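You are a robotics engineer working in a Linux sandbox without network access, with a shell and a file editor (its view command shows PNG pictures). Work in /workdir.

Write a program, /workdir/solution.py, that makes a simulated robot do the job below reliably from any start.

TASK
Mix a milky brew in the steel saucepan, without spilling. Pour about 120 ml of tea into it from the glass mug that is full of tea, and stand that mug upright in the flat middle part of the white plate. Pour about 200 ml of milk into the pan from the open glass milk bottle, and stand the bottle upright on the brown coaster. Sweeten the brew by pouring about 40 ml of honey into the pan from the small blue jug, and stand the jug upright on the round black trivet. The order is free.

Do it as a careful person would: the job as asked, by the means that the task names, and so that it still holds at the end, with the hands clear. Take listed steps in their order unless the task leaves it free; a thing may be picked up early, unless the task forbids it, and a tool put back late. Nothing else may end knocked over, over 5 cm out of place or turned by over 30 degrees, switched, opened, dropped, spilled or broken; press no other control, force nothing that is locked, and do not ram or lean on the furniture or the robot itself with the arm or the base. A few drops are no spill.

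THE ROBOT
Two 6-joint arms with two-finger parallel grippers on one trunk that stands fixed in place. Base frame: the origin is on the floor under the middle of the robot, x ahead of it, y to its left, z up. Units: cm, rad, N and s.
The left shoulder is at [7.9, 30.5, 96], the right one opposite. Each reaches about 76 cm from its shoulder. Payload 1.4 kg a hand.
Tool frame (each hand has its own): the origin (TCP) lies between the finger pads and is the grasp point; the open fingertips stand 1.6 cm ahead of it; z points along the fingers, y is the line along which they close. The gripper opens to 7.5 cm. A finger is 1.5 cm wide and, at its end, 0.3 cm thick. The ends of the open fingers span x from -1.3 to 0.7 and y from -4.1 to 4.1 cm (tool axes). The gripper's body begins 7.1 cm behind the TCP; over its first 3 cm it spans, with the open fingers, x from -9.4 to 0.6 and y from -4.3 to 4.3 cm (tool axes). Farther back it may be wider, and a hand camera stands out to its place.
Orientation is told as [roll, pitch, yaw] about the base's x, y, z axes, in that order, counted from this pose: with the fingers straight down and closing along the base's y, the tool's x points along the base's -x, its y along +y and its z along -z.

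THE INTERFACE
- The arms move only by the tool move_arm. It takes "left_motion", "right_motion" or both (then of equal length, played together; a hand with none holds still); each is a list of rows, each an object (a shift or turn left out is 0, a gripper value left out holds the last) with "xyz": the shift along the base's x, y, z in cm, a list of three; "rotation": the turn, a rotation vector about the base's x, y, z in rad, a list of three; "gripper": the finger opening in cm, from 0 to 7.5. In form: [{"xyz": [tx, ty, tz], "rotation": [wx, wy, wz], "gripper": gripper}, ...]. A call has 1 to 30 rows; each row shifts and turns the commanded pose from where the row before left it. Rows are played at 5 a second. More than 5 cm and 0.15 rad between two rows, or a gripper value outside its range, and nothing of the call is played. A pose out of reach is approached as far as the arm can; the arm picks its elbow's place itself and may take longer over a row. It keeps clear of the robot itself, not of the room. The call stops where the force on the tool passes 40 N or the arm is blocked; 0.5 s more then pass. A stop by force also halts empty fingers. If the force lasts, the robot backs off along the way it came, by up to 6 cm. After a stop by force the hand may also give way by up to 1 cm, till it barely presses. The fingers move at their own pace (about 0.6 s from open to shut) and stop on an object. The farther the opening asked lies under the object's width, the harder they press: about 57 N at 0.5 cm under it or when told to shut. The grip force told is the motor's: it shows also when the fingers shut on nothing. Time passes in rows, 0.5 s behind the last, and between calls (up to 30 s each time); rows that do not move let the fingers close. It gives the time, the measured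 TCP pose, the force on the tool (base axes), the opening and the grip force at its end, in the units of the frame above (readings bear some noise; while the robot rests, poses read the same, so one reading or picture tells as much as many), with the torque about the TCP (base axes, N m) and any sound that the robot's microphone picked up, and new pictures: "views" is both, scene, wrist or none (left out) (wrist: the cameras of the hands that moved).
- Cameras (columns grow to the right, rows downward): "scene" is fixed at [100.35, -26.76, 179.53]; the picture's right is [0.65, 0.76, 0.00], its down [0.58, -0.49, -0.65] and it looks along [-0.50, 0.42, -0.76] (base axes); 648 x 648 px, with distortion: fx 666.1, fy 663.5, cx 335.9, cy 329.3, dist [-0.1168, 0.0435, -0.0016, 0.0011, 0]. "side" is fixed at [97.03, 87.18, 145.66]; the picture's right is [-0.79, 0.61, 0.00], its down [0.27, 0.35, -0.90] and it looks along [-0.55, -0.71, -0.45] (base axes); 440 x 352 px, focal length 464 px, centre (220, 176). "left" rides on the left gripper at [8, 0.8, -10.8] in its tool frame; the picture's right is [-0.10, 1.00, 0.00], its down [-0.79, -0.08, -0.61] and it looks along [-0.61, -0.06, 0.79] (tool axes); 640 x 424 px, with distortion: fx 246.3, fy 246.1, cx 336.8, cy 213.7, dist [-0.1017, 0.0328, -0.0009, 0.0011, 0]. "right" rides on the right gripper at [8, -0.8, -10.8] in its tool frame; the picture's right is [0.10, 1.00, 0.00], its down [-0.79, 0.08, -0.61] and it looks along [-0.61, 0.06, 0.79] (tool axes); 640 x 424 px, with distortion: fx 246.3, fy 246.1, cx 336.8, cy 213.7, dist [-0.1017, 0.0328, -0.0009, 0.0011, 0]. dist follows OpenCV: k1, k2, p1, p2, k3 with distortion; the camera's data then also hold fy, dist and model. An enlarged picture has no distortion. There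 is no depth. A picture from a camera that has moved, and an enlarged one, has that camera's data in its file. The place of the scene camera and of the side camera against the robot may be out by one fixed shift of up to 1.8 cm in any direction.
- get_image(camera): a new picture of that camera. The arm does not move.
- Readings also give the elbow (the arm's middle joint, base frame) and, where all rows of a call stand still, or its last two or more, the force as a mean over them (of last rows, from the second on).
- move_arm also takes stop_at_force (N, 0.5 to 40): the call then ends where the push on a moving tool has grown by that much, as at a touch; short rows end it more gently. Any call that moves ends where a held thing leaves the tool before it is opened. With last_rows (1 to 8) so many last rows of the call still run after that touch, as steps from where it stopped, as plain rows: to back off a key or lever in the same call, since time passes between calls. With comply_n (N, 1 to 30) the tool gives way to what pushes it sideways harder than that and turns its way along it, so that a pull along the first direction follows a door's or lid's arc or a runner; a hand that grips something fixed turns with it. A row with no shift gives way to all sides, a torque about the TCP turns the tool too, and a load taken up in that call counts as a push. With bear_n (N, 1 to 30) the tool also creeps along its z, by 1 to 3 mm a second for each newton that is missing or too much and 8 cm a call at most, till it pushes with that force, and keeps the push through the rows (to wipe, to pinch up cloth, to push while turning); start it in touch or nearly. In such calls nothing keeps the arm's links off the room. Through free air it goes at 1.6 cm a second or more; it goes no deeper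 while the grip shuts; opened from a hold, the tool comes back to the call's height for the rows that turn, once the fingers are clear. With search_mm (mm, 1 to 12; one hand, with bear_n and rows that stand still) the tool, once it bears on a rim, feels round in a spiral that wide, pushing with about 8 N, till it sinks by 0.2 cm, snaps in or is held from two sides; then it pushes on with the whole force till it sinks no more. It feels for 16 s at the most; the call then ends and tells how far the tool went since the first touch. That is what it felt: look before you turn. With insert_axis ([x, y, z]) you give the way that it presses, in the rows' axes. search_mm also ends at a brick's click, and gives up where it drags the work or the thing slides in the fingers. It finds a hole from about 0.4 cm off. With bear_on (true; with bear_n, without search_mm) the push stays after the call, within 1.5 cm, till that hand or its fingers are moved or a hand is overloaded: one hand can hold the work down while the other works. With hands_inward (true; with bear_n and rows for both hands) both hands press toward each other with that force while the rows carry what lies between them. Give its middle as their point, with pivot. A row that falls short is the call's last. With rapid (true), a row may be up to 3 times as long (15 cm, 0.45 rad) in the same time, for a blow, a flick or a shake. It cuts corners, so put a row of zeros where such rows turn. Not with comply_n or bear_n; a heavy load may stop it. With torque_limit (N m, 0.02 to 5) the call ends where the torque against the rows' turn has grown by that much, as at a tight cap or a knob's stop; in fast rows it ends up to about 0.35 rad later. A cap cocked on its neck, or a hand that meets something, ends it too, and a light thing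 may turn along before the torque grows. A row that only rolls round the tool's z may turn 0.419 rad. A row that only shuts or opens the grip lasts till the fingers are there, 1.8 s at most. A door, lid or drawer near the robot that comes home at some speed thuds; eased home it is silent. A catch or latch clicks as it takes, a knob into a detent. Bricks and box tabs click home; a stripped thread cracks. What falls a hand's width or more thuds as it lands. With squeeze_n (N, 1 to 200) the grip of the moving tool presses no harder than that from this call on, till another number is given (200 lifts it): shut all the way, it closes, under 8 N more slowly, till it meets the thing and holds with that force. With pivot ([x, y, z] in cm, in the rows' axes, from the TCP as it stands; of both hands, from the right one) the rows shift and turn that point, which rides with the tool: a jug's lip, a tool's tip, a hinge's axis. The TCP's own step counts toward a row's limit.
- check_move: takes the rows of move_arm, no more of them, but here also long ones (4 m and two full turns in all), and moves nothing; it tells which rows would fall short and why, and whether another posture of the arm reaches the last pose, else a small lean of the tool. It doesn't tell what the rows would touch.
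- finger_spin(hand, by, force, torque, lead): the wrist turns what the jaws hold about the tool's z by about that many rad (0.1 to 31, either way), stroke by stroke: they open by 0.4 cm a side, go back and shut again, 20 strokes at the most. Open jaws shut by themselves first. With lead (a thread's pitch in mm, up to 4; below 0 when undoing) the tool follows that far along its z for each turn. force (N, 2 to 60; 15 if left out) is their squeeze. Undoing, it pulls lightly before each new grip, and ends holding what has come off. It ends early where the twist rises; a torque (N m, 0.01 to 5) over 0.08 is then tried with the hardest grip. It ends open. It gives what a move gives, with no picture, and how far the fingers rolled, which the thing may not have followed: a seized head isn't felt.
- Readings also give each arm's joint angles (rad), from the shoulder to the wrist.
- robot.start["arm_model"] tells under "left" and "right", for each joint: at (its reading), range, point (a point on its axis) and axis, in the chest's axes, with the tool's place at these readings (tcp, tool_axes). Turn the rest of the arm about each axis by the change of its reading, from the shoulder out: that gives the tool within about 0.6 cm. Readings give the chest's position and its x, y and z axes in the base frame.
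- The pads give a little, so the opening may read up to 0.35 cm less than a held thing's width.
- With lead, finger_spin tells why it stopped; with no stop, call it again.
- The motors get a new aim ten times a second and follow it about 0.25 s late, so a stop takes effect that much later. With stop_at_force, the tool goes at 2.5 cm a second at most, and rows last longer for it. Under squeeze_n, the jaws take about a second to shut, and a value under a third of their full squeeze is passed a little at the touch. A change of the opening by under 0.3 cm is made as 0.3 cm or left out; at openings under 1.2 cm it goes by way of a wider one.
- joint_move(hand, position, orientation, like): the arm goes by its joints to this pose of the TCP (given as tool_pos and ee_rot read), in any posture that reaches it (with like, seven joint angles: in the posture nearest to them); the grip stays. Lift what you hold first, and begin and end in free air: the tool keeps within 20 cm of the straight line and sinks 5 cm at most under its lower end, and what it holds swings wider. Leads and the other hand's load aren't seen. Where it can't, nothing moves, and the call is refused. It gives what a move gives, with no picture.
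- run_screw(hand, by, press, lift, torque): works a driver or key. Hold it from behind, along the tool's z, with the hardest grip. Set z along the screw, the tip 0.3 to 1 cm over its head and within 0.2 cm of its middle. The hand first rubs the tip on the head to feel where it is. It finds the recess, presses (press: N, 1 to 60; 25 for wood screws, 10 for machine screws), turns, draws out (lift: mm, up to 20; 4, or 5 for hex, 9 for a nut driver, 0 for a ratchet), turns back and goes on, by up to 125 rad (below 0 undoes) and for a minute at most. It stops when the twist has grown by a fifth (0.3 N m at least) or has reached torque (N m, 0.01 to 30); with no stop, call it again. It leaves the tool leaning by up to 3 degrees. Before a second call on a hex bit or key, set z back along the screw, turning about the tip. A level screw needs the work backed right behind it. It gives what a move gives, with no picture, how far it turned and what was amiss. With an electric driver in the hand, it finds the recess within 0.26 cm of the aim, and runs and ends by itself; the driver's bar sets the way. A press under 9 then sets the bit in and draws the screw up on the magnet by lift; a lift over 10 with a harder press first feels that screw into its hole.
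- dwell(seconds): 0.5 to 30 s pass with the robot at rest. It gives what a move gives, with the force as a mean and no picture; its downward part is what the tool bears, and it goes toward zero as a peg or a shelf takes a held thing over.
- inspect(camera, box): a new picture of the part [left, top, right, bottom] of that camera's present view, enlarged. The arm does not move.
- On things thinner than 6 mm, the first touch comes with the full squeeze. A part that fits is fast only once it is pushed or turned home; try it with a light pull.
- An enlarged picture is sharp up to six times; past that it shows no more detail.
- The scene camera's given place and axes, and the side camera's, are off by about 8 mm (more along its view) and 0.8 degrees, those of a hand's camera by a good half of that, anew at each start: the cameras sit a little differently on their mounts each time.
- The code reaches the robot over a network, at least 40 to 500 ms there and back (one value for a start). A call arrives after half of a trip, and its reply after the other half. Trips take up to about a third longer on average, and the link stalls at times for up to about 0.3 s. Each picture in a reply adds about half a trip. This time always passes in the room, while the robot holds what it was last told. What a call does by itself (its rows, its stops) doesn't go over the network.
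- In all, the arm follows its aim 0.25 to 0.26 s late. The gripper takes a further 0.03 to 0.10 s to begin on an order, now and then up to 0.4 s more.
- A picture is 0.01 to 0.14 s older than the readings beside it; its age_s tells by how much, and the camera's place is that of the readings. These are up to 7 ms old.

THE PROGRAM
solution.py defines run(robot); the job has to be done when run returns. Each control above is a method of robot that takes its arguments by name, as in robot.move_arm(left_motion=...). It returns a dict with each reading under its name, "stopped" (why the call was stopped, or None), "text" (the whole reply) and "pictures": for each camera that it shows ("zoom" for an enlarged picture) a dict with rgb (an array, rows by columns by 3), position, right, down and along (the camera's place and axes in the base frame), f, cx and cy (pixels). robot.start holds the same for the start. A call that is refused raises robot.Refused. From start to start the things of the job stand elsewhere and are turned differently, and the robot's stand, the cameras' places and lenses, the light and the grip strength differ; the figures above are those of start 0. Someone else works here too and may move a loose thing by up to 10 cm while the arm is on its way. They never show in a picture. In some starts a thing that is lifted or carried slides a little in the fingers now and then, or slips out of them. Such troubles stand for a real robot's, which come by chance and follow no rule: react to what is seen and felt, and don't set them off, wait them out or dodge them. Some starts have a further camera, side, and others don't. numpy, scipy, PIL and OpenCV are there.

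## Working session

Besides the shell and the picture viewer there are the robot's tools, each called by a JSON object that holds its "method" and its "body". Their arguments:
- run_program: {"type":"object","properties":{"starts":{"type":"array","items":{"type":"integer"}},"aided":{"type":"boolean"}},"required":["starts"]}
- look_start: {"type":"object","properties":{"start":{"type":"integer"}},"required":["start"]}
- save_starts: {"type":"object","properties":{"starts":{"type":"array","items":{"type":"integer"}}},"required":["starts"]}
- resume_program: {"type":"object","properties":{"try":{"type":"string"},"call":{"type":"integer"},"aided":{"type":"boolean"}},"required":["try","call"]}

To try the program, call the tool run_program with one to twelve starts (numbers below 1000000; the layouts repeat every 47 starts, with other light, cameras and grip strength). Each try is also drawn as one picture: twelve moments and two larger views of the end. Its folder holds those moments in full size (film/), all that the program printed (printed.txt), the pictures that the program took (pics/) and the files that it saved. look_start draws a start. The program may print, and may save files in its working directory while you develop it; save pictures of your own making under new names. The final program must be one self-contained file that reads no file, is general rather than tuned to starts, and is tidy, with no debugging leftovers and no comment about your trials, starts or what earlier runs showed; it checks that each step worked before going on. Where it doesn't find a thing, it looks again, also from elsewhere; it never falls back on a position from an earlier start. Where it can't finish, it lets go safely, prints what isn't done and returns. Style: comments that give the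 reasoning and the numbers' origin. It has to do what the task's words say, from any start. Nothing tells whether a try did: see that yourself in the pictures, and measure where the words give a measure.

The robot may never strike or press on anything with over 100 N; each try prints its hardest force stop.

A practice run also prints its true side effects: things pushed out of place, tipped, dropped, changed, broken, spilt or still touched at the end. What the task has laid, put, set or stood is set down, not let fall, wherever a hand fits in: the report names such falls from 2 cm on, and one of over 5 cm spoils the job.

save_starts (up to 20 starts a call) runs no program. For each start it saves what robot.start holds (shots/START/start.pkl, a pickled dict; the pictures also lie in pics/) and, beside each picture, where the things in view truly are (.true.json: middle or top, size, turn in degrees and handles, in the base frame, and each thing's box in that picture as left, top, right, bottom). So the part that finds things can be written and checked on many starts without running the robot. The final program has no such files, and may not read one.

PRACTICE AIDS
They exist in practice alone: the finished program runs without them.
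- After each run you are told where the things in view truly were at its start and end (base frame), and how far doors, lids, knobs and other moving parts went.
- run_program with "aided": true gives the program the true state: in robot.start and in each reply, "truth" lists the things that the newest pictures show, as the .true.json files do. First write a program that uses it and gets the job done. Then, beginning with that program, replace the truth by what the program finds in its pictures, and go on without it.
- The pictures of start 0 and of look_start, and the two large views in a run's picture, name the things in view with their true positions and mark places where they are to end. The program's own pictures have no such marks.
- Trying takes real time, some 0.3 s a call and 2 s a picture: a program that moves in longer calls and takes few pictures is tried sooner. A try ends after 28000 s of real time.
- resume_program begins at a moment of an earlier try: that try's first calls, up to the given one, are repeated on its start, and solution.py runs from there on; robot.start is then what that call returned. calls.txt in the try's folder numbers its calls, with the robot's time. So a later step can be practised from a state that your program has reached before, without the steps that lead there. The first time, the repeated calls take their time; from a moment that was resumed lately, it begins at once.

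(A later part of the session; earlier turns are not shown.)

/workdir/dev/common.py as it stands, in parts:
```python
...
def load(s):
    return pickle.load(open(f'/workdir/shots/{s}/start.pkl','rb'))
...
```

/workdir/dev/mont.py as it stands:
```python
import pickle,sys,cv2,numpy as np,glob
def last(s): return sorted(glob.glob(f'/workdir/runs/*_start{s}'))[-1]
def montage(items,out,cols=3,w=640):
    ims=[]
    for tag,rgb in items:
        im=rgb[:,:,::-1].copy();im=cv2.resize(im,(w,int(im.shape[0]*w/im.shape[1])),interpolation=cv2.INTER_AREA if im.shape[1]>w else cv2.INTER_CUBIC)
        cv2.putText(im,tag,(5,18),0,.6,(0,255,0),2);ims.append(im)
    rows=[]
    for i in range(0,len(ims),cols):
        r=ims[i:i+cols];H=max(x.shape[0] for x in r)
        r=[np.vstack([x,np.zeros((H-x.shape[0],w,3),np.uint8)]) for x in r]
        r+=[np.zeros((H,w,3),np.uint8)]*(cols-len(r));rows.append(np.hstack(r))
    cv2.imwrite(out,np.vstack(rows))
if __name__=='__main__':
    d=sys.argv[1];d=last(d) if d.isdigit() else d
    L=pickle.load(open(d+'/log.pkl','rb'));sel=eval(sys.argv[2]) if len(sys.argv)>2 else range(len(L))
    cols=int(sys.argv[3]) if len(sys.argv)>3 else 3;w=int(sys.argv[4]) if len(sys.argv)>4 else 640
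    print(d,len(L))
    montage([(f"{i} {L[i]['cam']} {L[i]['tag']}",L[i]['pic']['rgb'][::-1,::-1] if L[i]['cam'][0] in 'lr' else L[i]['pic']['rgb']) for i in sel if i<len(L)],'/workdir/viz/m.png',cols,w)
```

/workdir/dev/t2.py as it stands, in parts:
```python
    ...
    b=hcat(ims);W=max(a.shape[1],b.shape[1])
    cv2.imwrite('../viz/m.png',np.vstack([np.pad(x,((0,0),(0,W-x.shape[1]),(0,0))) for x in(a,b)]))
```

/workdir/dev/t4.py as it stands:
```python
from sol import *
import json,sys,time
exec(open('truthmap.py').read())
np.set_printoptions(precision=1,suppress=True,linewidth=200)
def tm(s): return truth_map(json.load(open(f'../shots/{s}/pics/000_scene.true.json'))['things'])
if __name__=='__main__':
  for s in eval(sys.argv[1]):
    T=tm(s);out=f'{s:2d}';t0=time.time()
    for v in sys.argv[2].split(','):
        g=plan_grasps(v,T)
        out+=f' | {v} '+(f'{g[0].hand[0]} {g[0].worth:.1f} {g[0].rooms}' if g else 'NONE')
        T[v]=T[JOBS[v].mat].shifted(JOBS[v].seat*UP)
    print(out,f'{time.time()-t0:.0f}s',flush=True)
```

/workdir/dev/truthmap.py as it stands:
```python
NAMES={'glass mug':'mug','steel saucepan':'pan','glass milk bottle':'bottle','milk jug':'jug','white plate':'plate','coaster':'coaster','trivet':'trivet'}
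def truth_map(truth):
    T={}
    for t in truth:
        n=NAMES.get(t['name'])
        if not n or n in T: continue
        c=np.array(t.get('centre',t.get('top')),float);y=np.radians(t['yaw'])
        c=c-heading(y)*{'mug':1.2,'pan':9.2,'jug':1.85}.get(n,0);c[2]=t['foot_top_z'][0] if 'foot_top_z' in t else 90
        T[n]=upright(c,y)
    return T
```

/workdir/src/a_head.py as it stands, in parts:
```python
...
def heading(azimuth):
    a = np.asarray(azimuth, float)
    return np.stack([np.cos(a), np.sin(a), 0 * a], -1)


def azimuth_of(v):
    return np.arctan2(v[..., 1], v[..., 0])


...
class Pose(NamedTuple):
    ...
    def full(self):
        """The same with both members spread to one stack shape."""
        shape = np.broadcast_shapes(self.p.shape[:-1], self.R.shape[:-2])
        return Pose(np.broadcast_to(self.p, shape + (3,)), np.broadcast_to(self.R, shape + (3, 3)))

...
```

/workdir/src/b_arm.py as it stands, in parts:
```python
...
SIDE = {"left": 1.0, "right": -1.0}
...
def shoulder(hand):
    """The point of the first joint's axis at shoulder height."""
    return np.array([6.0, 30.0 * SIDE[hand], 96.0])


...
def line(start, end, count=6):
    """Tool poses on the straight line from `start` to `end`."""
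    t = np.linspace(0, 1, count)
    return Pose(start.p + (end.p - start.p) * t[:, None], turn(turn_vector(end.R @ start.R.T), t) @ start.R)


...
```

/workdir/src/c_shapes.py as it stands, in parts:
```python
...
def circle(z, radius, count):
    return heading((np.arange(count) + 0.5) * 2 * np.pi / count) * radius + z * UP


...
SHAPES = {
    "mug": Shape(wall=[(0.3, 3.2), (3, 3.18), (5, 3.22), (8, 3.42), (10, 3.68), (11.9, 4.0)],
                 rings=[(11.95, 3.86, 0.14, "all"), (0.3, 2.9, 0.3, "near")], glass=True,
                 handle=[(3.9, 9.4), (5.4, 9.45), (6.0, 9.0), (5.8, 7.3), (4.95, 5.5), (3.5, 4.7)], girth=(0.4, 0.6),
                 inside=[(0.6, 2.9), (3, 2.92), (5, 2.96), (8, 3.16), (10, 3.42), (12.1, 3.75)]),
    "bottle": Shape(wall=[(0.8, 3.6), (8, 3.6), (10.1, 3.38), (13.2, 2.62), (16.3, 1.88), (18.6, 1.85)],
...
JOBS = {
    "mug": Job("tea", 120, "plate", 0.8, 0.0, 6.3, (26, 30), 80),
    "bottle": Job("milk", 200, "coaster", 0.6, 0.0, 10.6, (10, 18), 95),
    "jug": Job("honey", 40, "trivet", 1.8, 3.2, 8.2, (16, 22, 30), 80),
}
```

View /workdir/start0/pics/000_scene.png

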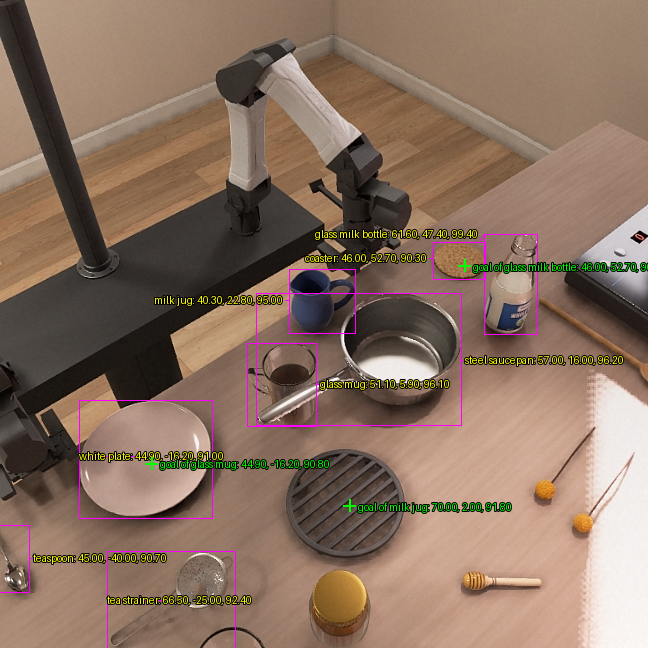

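```bash
cd /workdir/dev; cat > t5.py <<'E'
from t4 import *
import glob
def allthings(s):
    T={}
    for p in glob.glob(f'../shots/{s}/pics/000_*.true.json'):
        for t in json.load(open(p))['things']: T[(t['name'],tuple(np.round(t.get('centre',t.get('top')))))]=t
    return list(T.values())
def drawmap(s,k=3):
    T=tm(s);im=np.full((85*k,150*k,3),255,np.uint8)
    px=lambda p:(int((75-p[1])*k),int((88-p[0])*k))
    for t in allthings(s):
        if t['name'] in NAMES and np.linalg.norm(T[NAMES[t['name']]].p[:2]-np.array(t.get('centre',t.get('top')))[:2])<12: continue
        c=np.array(t.get('centre',t.get('top')));sz=t['size'];y=np.radians(t['yaw'])
        q=[c+heading(y)*a*sz[0]/2+heading(y+np.pi/2)*b*sz[1]/2 for a,b in[(1,1),(1,-1),(-1,-1),(-1,1)]]
        cv2.polylines(im,[np.array([px(x) for x in q])],True,(0,0,255) if len(sz)>2 and sz[2]>4 else (190,190,190),1)
    for n,P in T.items():
        S=SHAPES[n];col=dict(mug=(0,100,180),jug=(255,0,0),bottle=(0,160,0),pan=(0,0,0),plate=(0,100,180),trivet=(255,0,0),coaster=(0,160,0))[n]
        cv2.circle(im,px(P.p),int(S.width*k),col,-1 if n in JOBS else 1)
        if S.handle is not None: cv2.line(im,px(P.p+P.R[:,0]*S.width),px(P.p+P.R[:,0]*(S.handle[:,0].max()+.4)),col,3)
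    for h in SIDE: cv2.circle(im,px(shoulder(h)),5,(0,0,0),-1);cv2.circle(im,px(shoulder(h)),int(70*k),(200,200,200),1)
    cv2.putText(im,str(s),(3,18),0,.6,(0,0,0),2);cv2.rectangle(im,(0,0),im.shape[1::-1],(0,0,0),1)
    return im
if __name__=='__main__':
    L=[drawmap(s) for s in eval(sys.argv[1])]
    while len(L)%4:L.append(L[0]*0)
    cv2.imwrite('../viz/m.png',np.vstack([np.hstack(L[i:i+4]) for i in range(0,len(L),4)]))
E
python3 t5.py "range(24)"; cp ../viz/m.png ../viz/lay0.png;python3 t5.py "range(24,47)"; cp ../viz/m.png ../viz/lay1.png
```

```text
Traceback (most recent call last):
  File "/workdir/dev/t5.py", line 24, in <module>
    L=[drawmap(s) for s in eval(sys.argv[1])]
       ~~~~~~~^^^
  File "/workdir/dev/t5.py", line 13, in drawmap
    c=np.array(t.get('centre',t.get('top')));sz=t['size'];y=np.radians(t['yaw'])
                                                ~^^^^^^^^
KeyError: 'size'
Traceback (most recent call last):
  File "/workdir/dev/t5.py", line 24, in <module>
    L=[drawmap(s) for s in eval(sys.argv[1])]
       ~~~~~~~^^^
  File "/workdir/dev/t5.py", line 13, in drawmap
    c=np.array(t.get('centre',t.get('top')));sz=t['size'];y=np.radians(t['yaw'])
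                                                ~^^^^^^^^
KeyError: 'size'
```

View /workdir/viz/lay0.png

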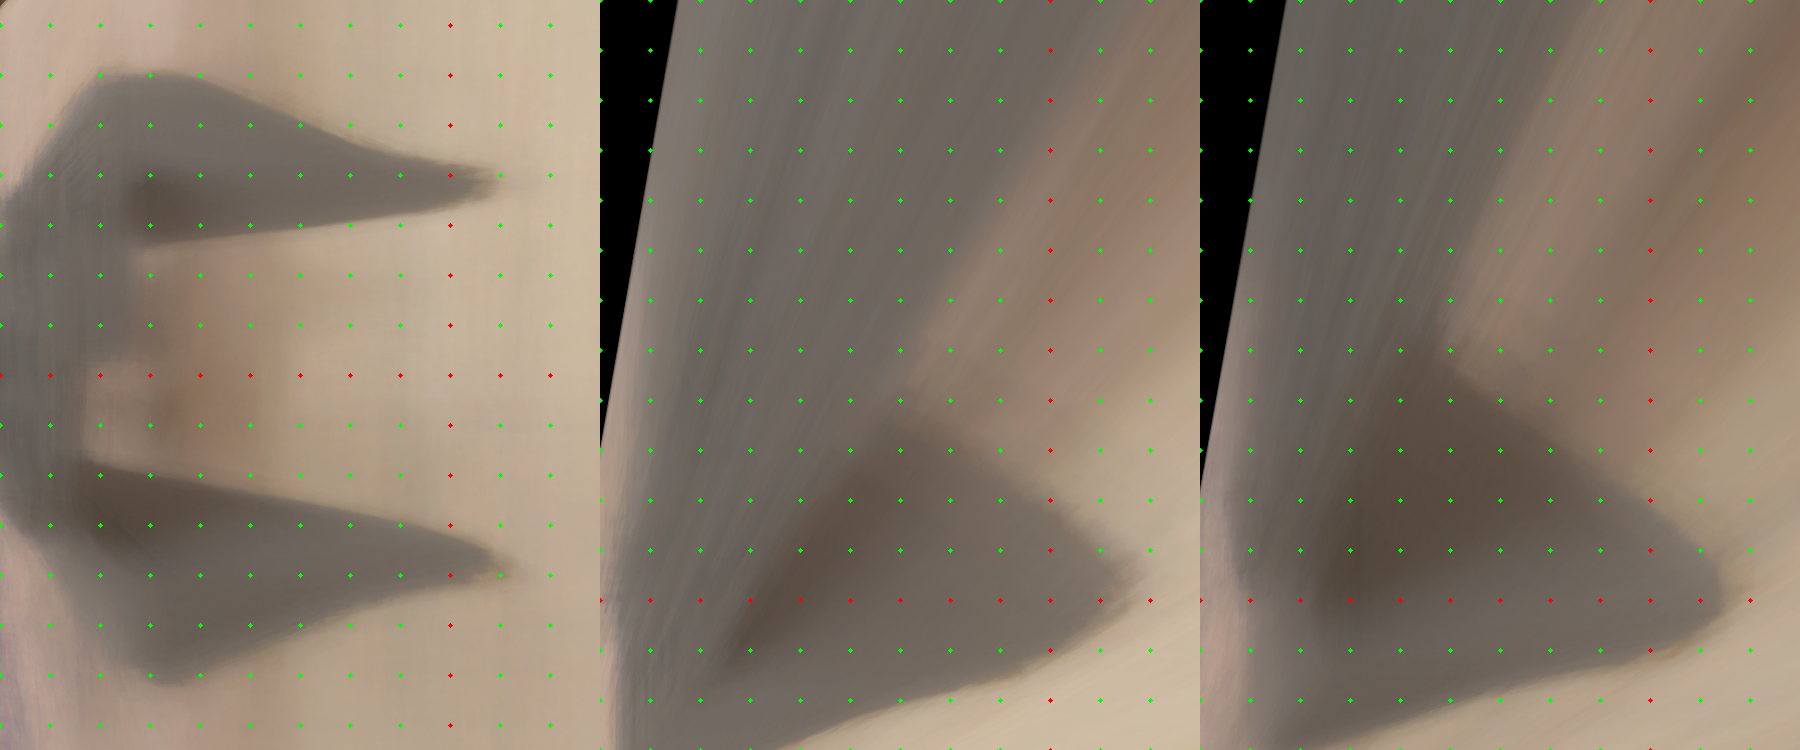

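View /workdir/viz/lay1.png

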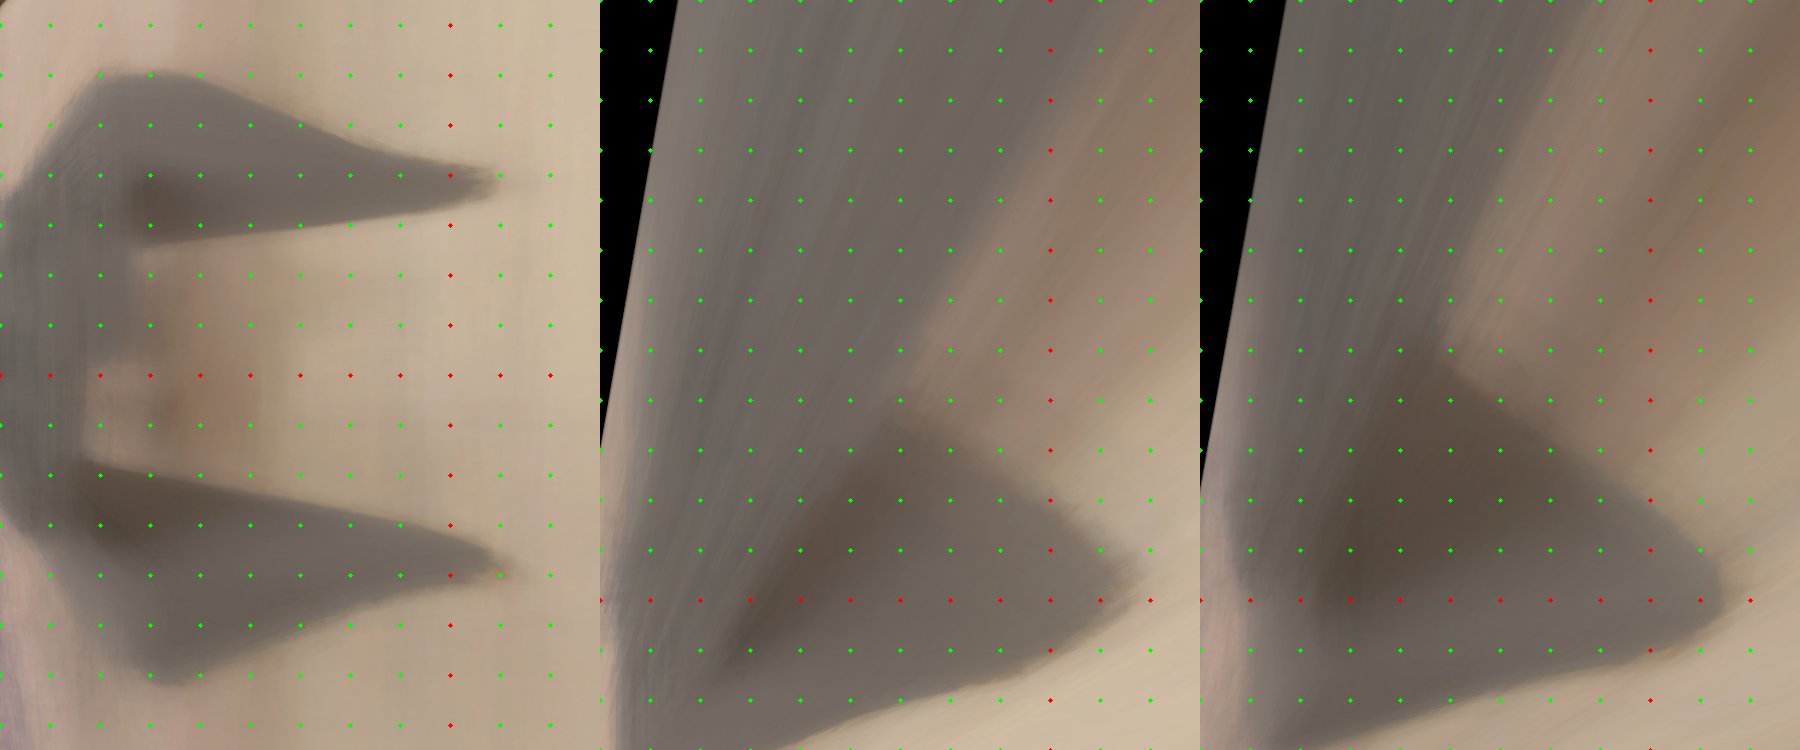

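```bash
cd /workdir/dev; python3 -c "
import json;t=json.load(open('../shots/0/pics/000_scene.true.json'))['things']
for x in t: print(x)"; sed -i "s/sz=t\['size'\];/sz=t.get('size',t.get('sides',[1,1]));/; s/y=np.radians(t\['yaw'\])$/y=np.radians(t.get('yaw',0))/" t5.py; python3 t5.py "range(24)" && cp ../viz/m.png ../viz/lay0.png;python3 t5.py "range(24,47)" && cp ../viz/m.png ../viz/lay1.png
```

```text
{'name': 'glass mug', 'centre': [51.1, 5.9, 96.1], 'size': [10.4, 8.0, 12.1], 'yaw': -135.0, 'tilt': 0, 'foot_top_z': [90.0, 102.1], 'box': [247, 343, 316, 426]}
{'name': 'steel saucepan', 'centre': [57.0, 16.0, 96.2], 'size': [37.2, 18.8, 12.4], 'yaw': -90.0, 'tilt': 0, 'foot_top_z': [90.0, 102.4], 'handles': [[57.0, 5.0, 100.8]], 'box': [256, 293, 461, 425]}
{'name': 'white plate', 'top': [44.9, -16.2, 90.8], 'size': [10.0, 10.0], 'yaw': -97.0}
{'name': 'glass milk bottle', 'centre': [61.6, 47.4, 99.4], 'size': [7.2, 7.2, 18.8], 'yaw': 92.0, 'tilt': 0, 'foot_top_z': [90.0, 108.8], 'box': [484, 234, 537, 334]}
{'name': 'coaster', 'top': [46.0, 52.7, 90.6], 'size': [8.0, 8.0], 'yaw': -179.0}
{'name': 'milk jug', 'centre': [40.3, 22.8, 95.0], 'size': [11.5, 7.5, 10.0], 'yaw': 63.0, 'tilt': 0, 'foot_top_z': [90.0, 100.0], 'handles': [[42.8, 27.6, 96.4]], 'box': [289, 269, 355, 333]}
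{'name': 'trivet', 'top': [70.0, 2.0, 91.8], 'size': [11.6, 11.6], 'yaw': -90.0}
{'name': 'teaspoon', 'centre': [45.0, -40.0, 90.7], 'size': [14.0, 2.9, 1.4], 'yaw': 0.0, 'tilt': 0, 'foot_top_z': [90.0, 91.4], 'handles': [[43.1, -40.0, 90.7]], 'box': [-8, 525, 29, 592]}
{'name': 'white plate', 'centre': [44.9, -16.2, 91.0], 'size': [20.0, 20.0, 1.9], 'yaw': -97.0, 'tilt': 0, 'foot_top_z': [90.0, 91.9], 'box': [79, 400, 212, 518]}
{'name': 'coaster', 'centre': [46.0, 52.7, 90.3], 'size': [10.0, 10.0, 0.6], 'yaw': -179.0, 'tilt': 0, 'foot_top_z': [90.0, 90.6], 'box': [433, 242, 485, 279]}
{'name': 'tea cupboard drawer', 'centre': [59.2, -37.5, 77.9], 'handles': [[34.7, -37.5, 79.7]], 'moves': 'slides', 'axis': [-1.0, 0.0, 0.0], 'now': 0.0, 'shut_open': [0.0, 47.5]}
{'name': 'top drawer unit drawer', 'centre': [59.1, 25.0, 77.9], 'handles': [[34.7, 25.0, 79.7]], 'moves': 'slides', 'axis': [-1.0, 0.0, 0.0], 'now': 0.0, 'shut_open': [0.0, 47.5]}
{'name': 'tea strainer', 'centre': [66.5, -25.0, 92.4], 'size': [18.4, 6.5, 4.7], 'yaw': 82.0, 'tilt': 0, 'foot_top_z': [90.0, 94.7], 'handles': [[65.9, -29.0, 91.4]], 'box': [107, 551, 235, 649]}
{'name': 'second drawer unit drawer', 'centre': [59.1, 25.0, 63.5], 'handles': [[34.7, 25.0, 65.3]], 'moves': 'slides', 'axis': [-1.0, 0.0, 0.0], 'now': 0.0, 'shut_open': [0.0, 47.5]}
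{'name': 'ginger slice', 'centre': [69.8, -49.2, 91.7], 'size': [3.1, 2.6, 0.4], 'yaw': -90.0, 'tilt': 0, 'foot_top_z': [91.5, 91.9]}
{'name': 'ginger slice', 'centre': [68.2, -53.7, 91.7], 'size': [3.4, 2.3, 0.3], 'yaw': -43.0, 'tilt': 0, 'foot_top_z': [91.5, 91.8]}
```

View /workdir/viz/lay0.png

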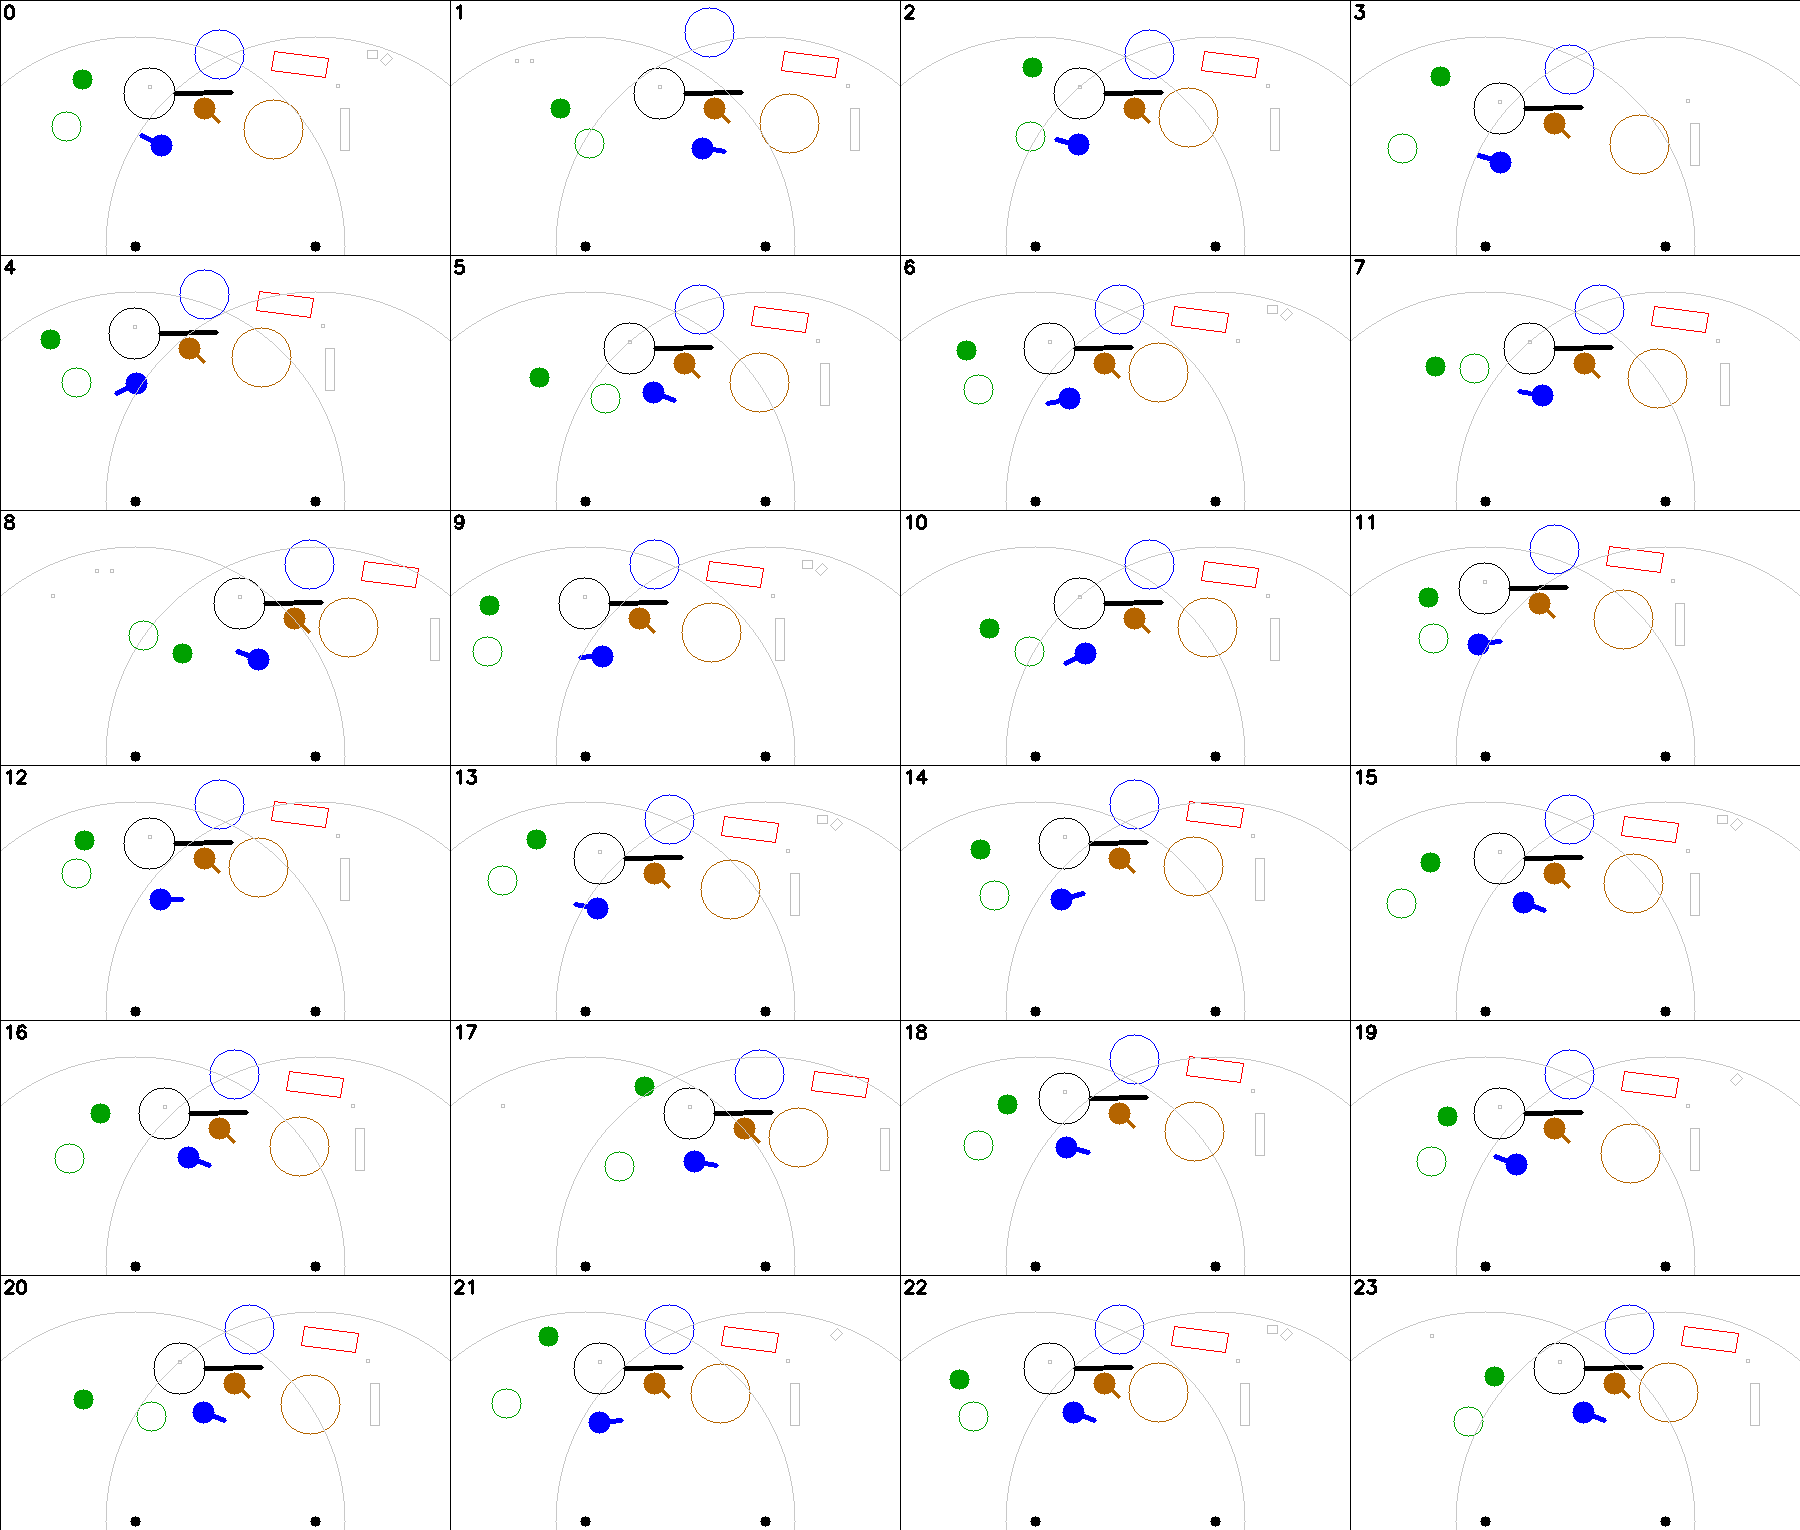

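View /workdir/viz/lay1.png

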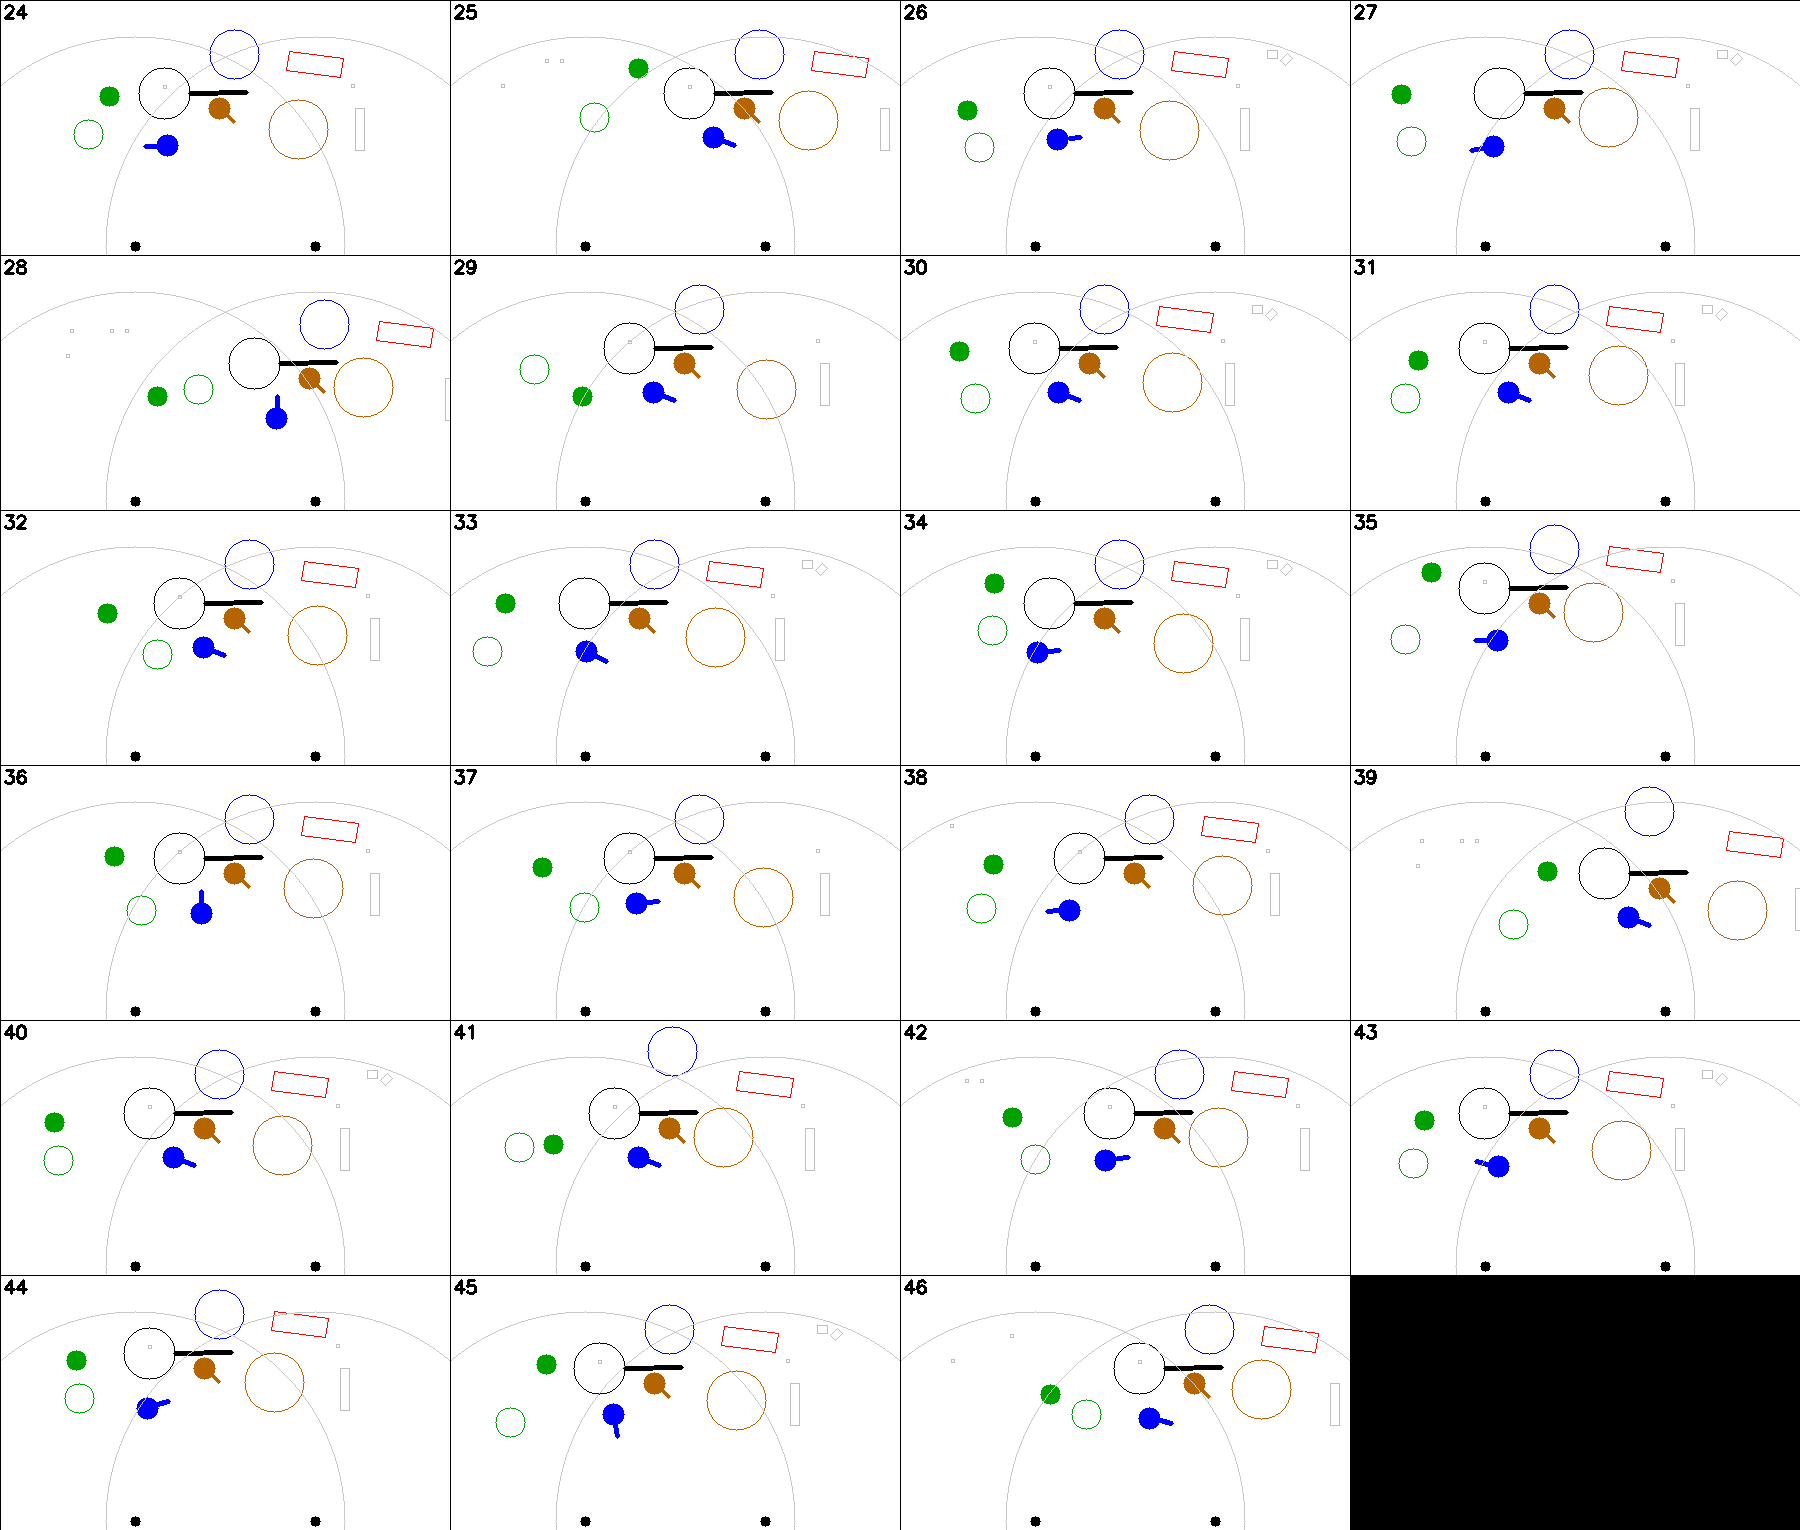

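```bash
cd /workdir/dev; python3 -c "
import pickle
for d in ['006_start35','007_start19']:
    L=pickle.load(open(f'../runs/{d}/log.pkl','rb'));print(d,[(i,l['cam'],l['tag']) for i,l in enumerate(L)])
from t4 import *
print([int(np.degrees(azimuth_of(tm(s)['bottle'].R[:,0]))) for s in range(47)])
"; python3 mont.py ../runs/006_start35 "range(9)" 3 600
```

```text
006_start35 [(0, 'scene', 'up'), (1, 'left', 'up'), (2, 'right', 'up'), (3, 'left', 'bottle'), (4, 'left_zoom', 'bottle'), (5, 'right', 'mug'), (6, 'right_zoom', 'mug'), (7, 'right', 'mug2'), (8, 'right_zoom', 'mug2'), (9, 'left', 'pan'), (10, 'left_zoom', 'pan'), (11, 'left', 'jug'), (12, 'left_zoom', 'jug'), (13, 'left', 'jug_top'), (14, 'left_zoom', 'jug_top'), (15, 'scene_zoom', 'hand'), (16, 'side_zoom', 'hand')]
007_start19 [(0, 'scene_zoom', 'jug'), (1, 'left_zoom', 'jug55'), (2, 'left_zoom', 'jug side'), (3, 'right_zoom', 'hand_side'), (4, 'right_zoom', 'hand_r90'), (5, 'right_zoom', 'hand_r-90')]
[92, -1, 99, -9, 71, -62, -27, 129, 174, 2, -175, 92, 179, 173, -50, -153, 99, 15, 17, -108, -1, -23, -5, -137, 114, -17, 76, 28, -61, 42, 155, 87, -74, -25, -170, -96, -135, -117, 53, 168, 150, -88, -29, 9, -53, 155, 74]
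../runs/006_start35 17
```

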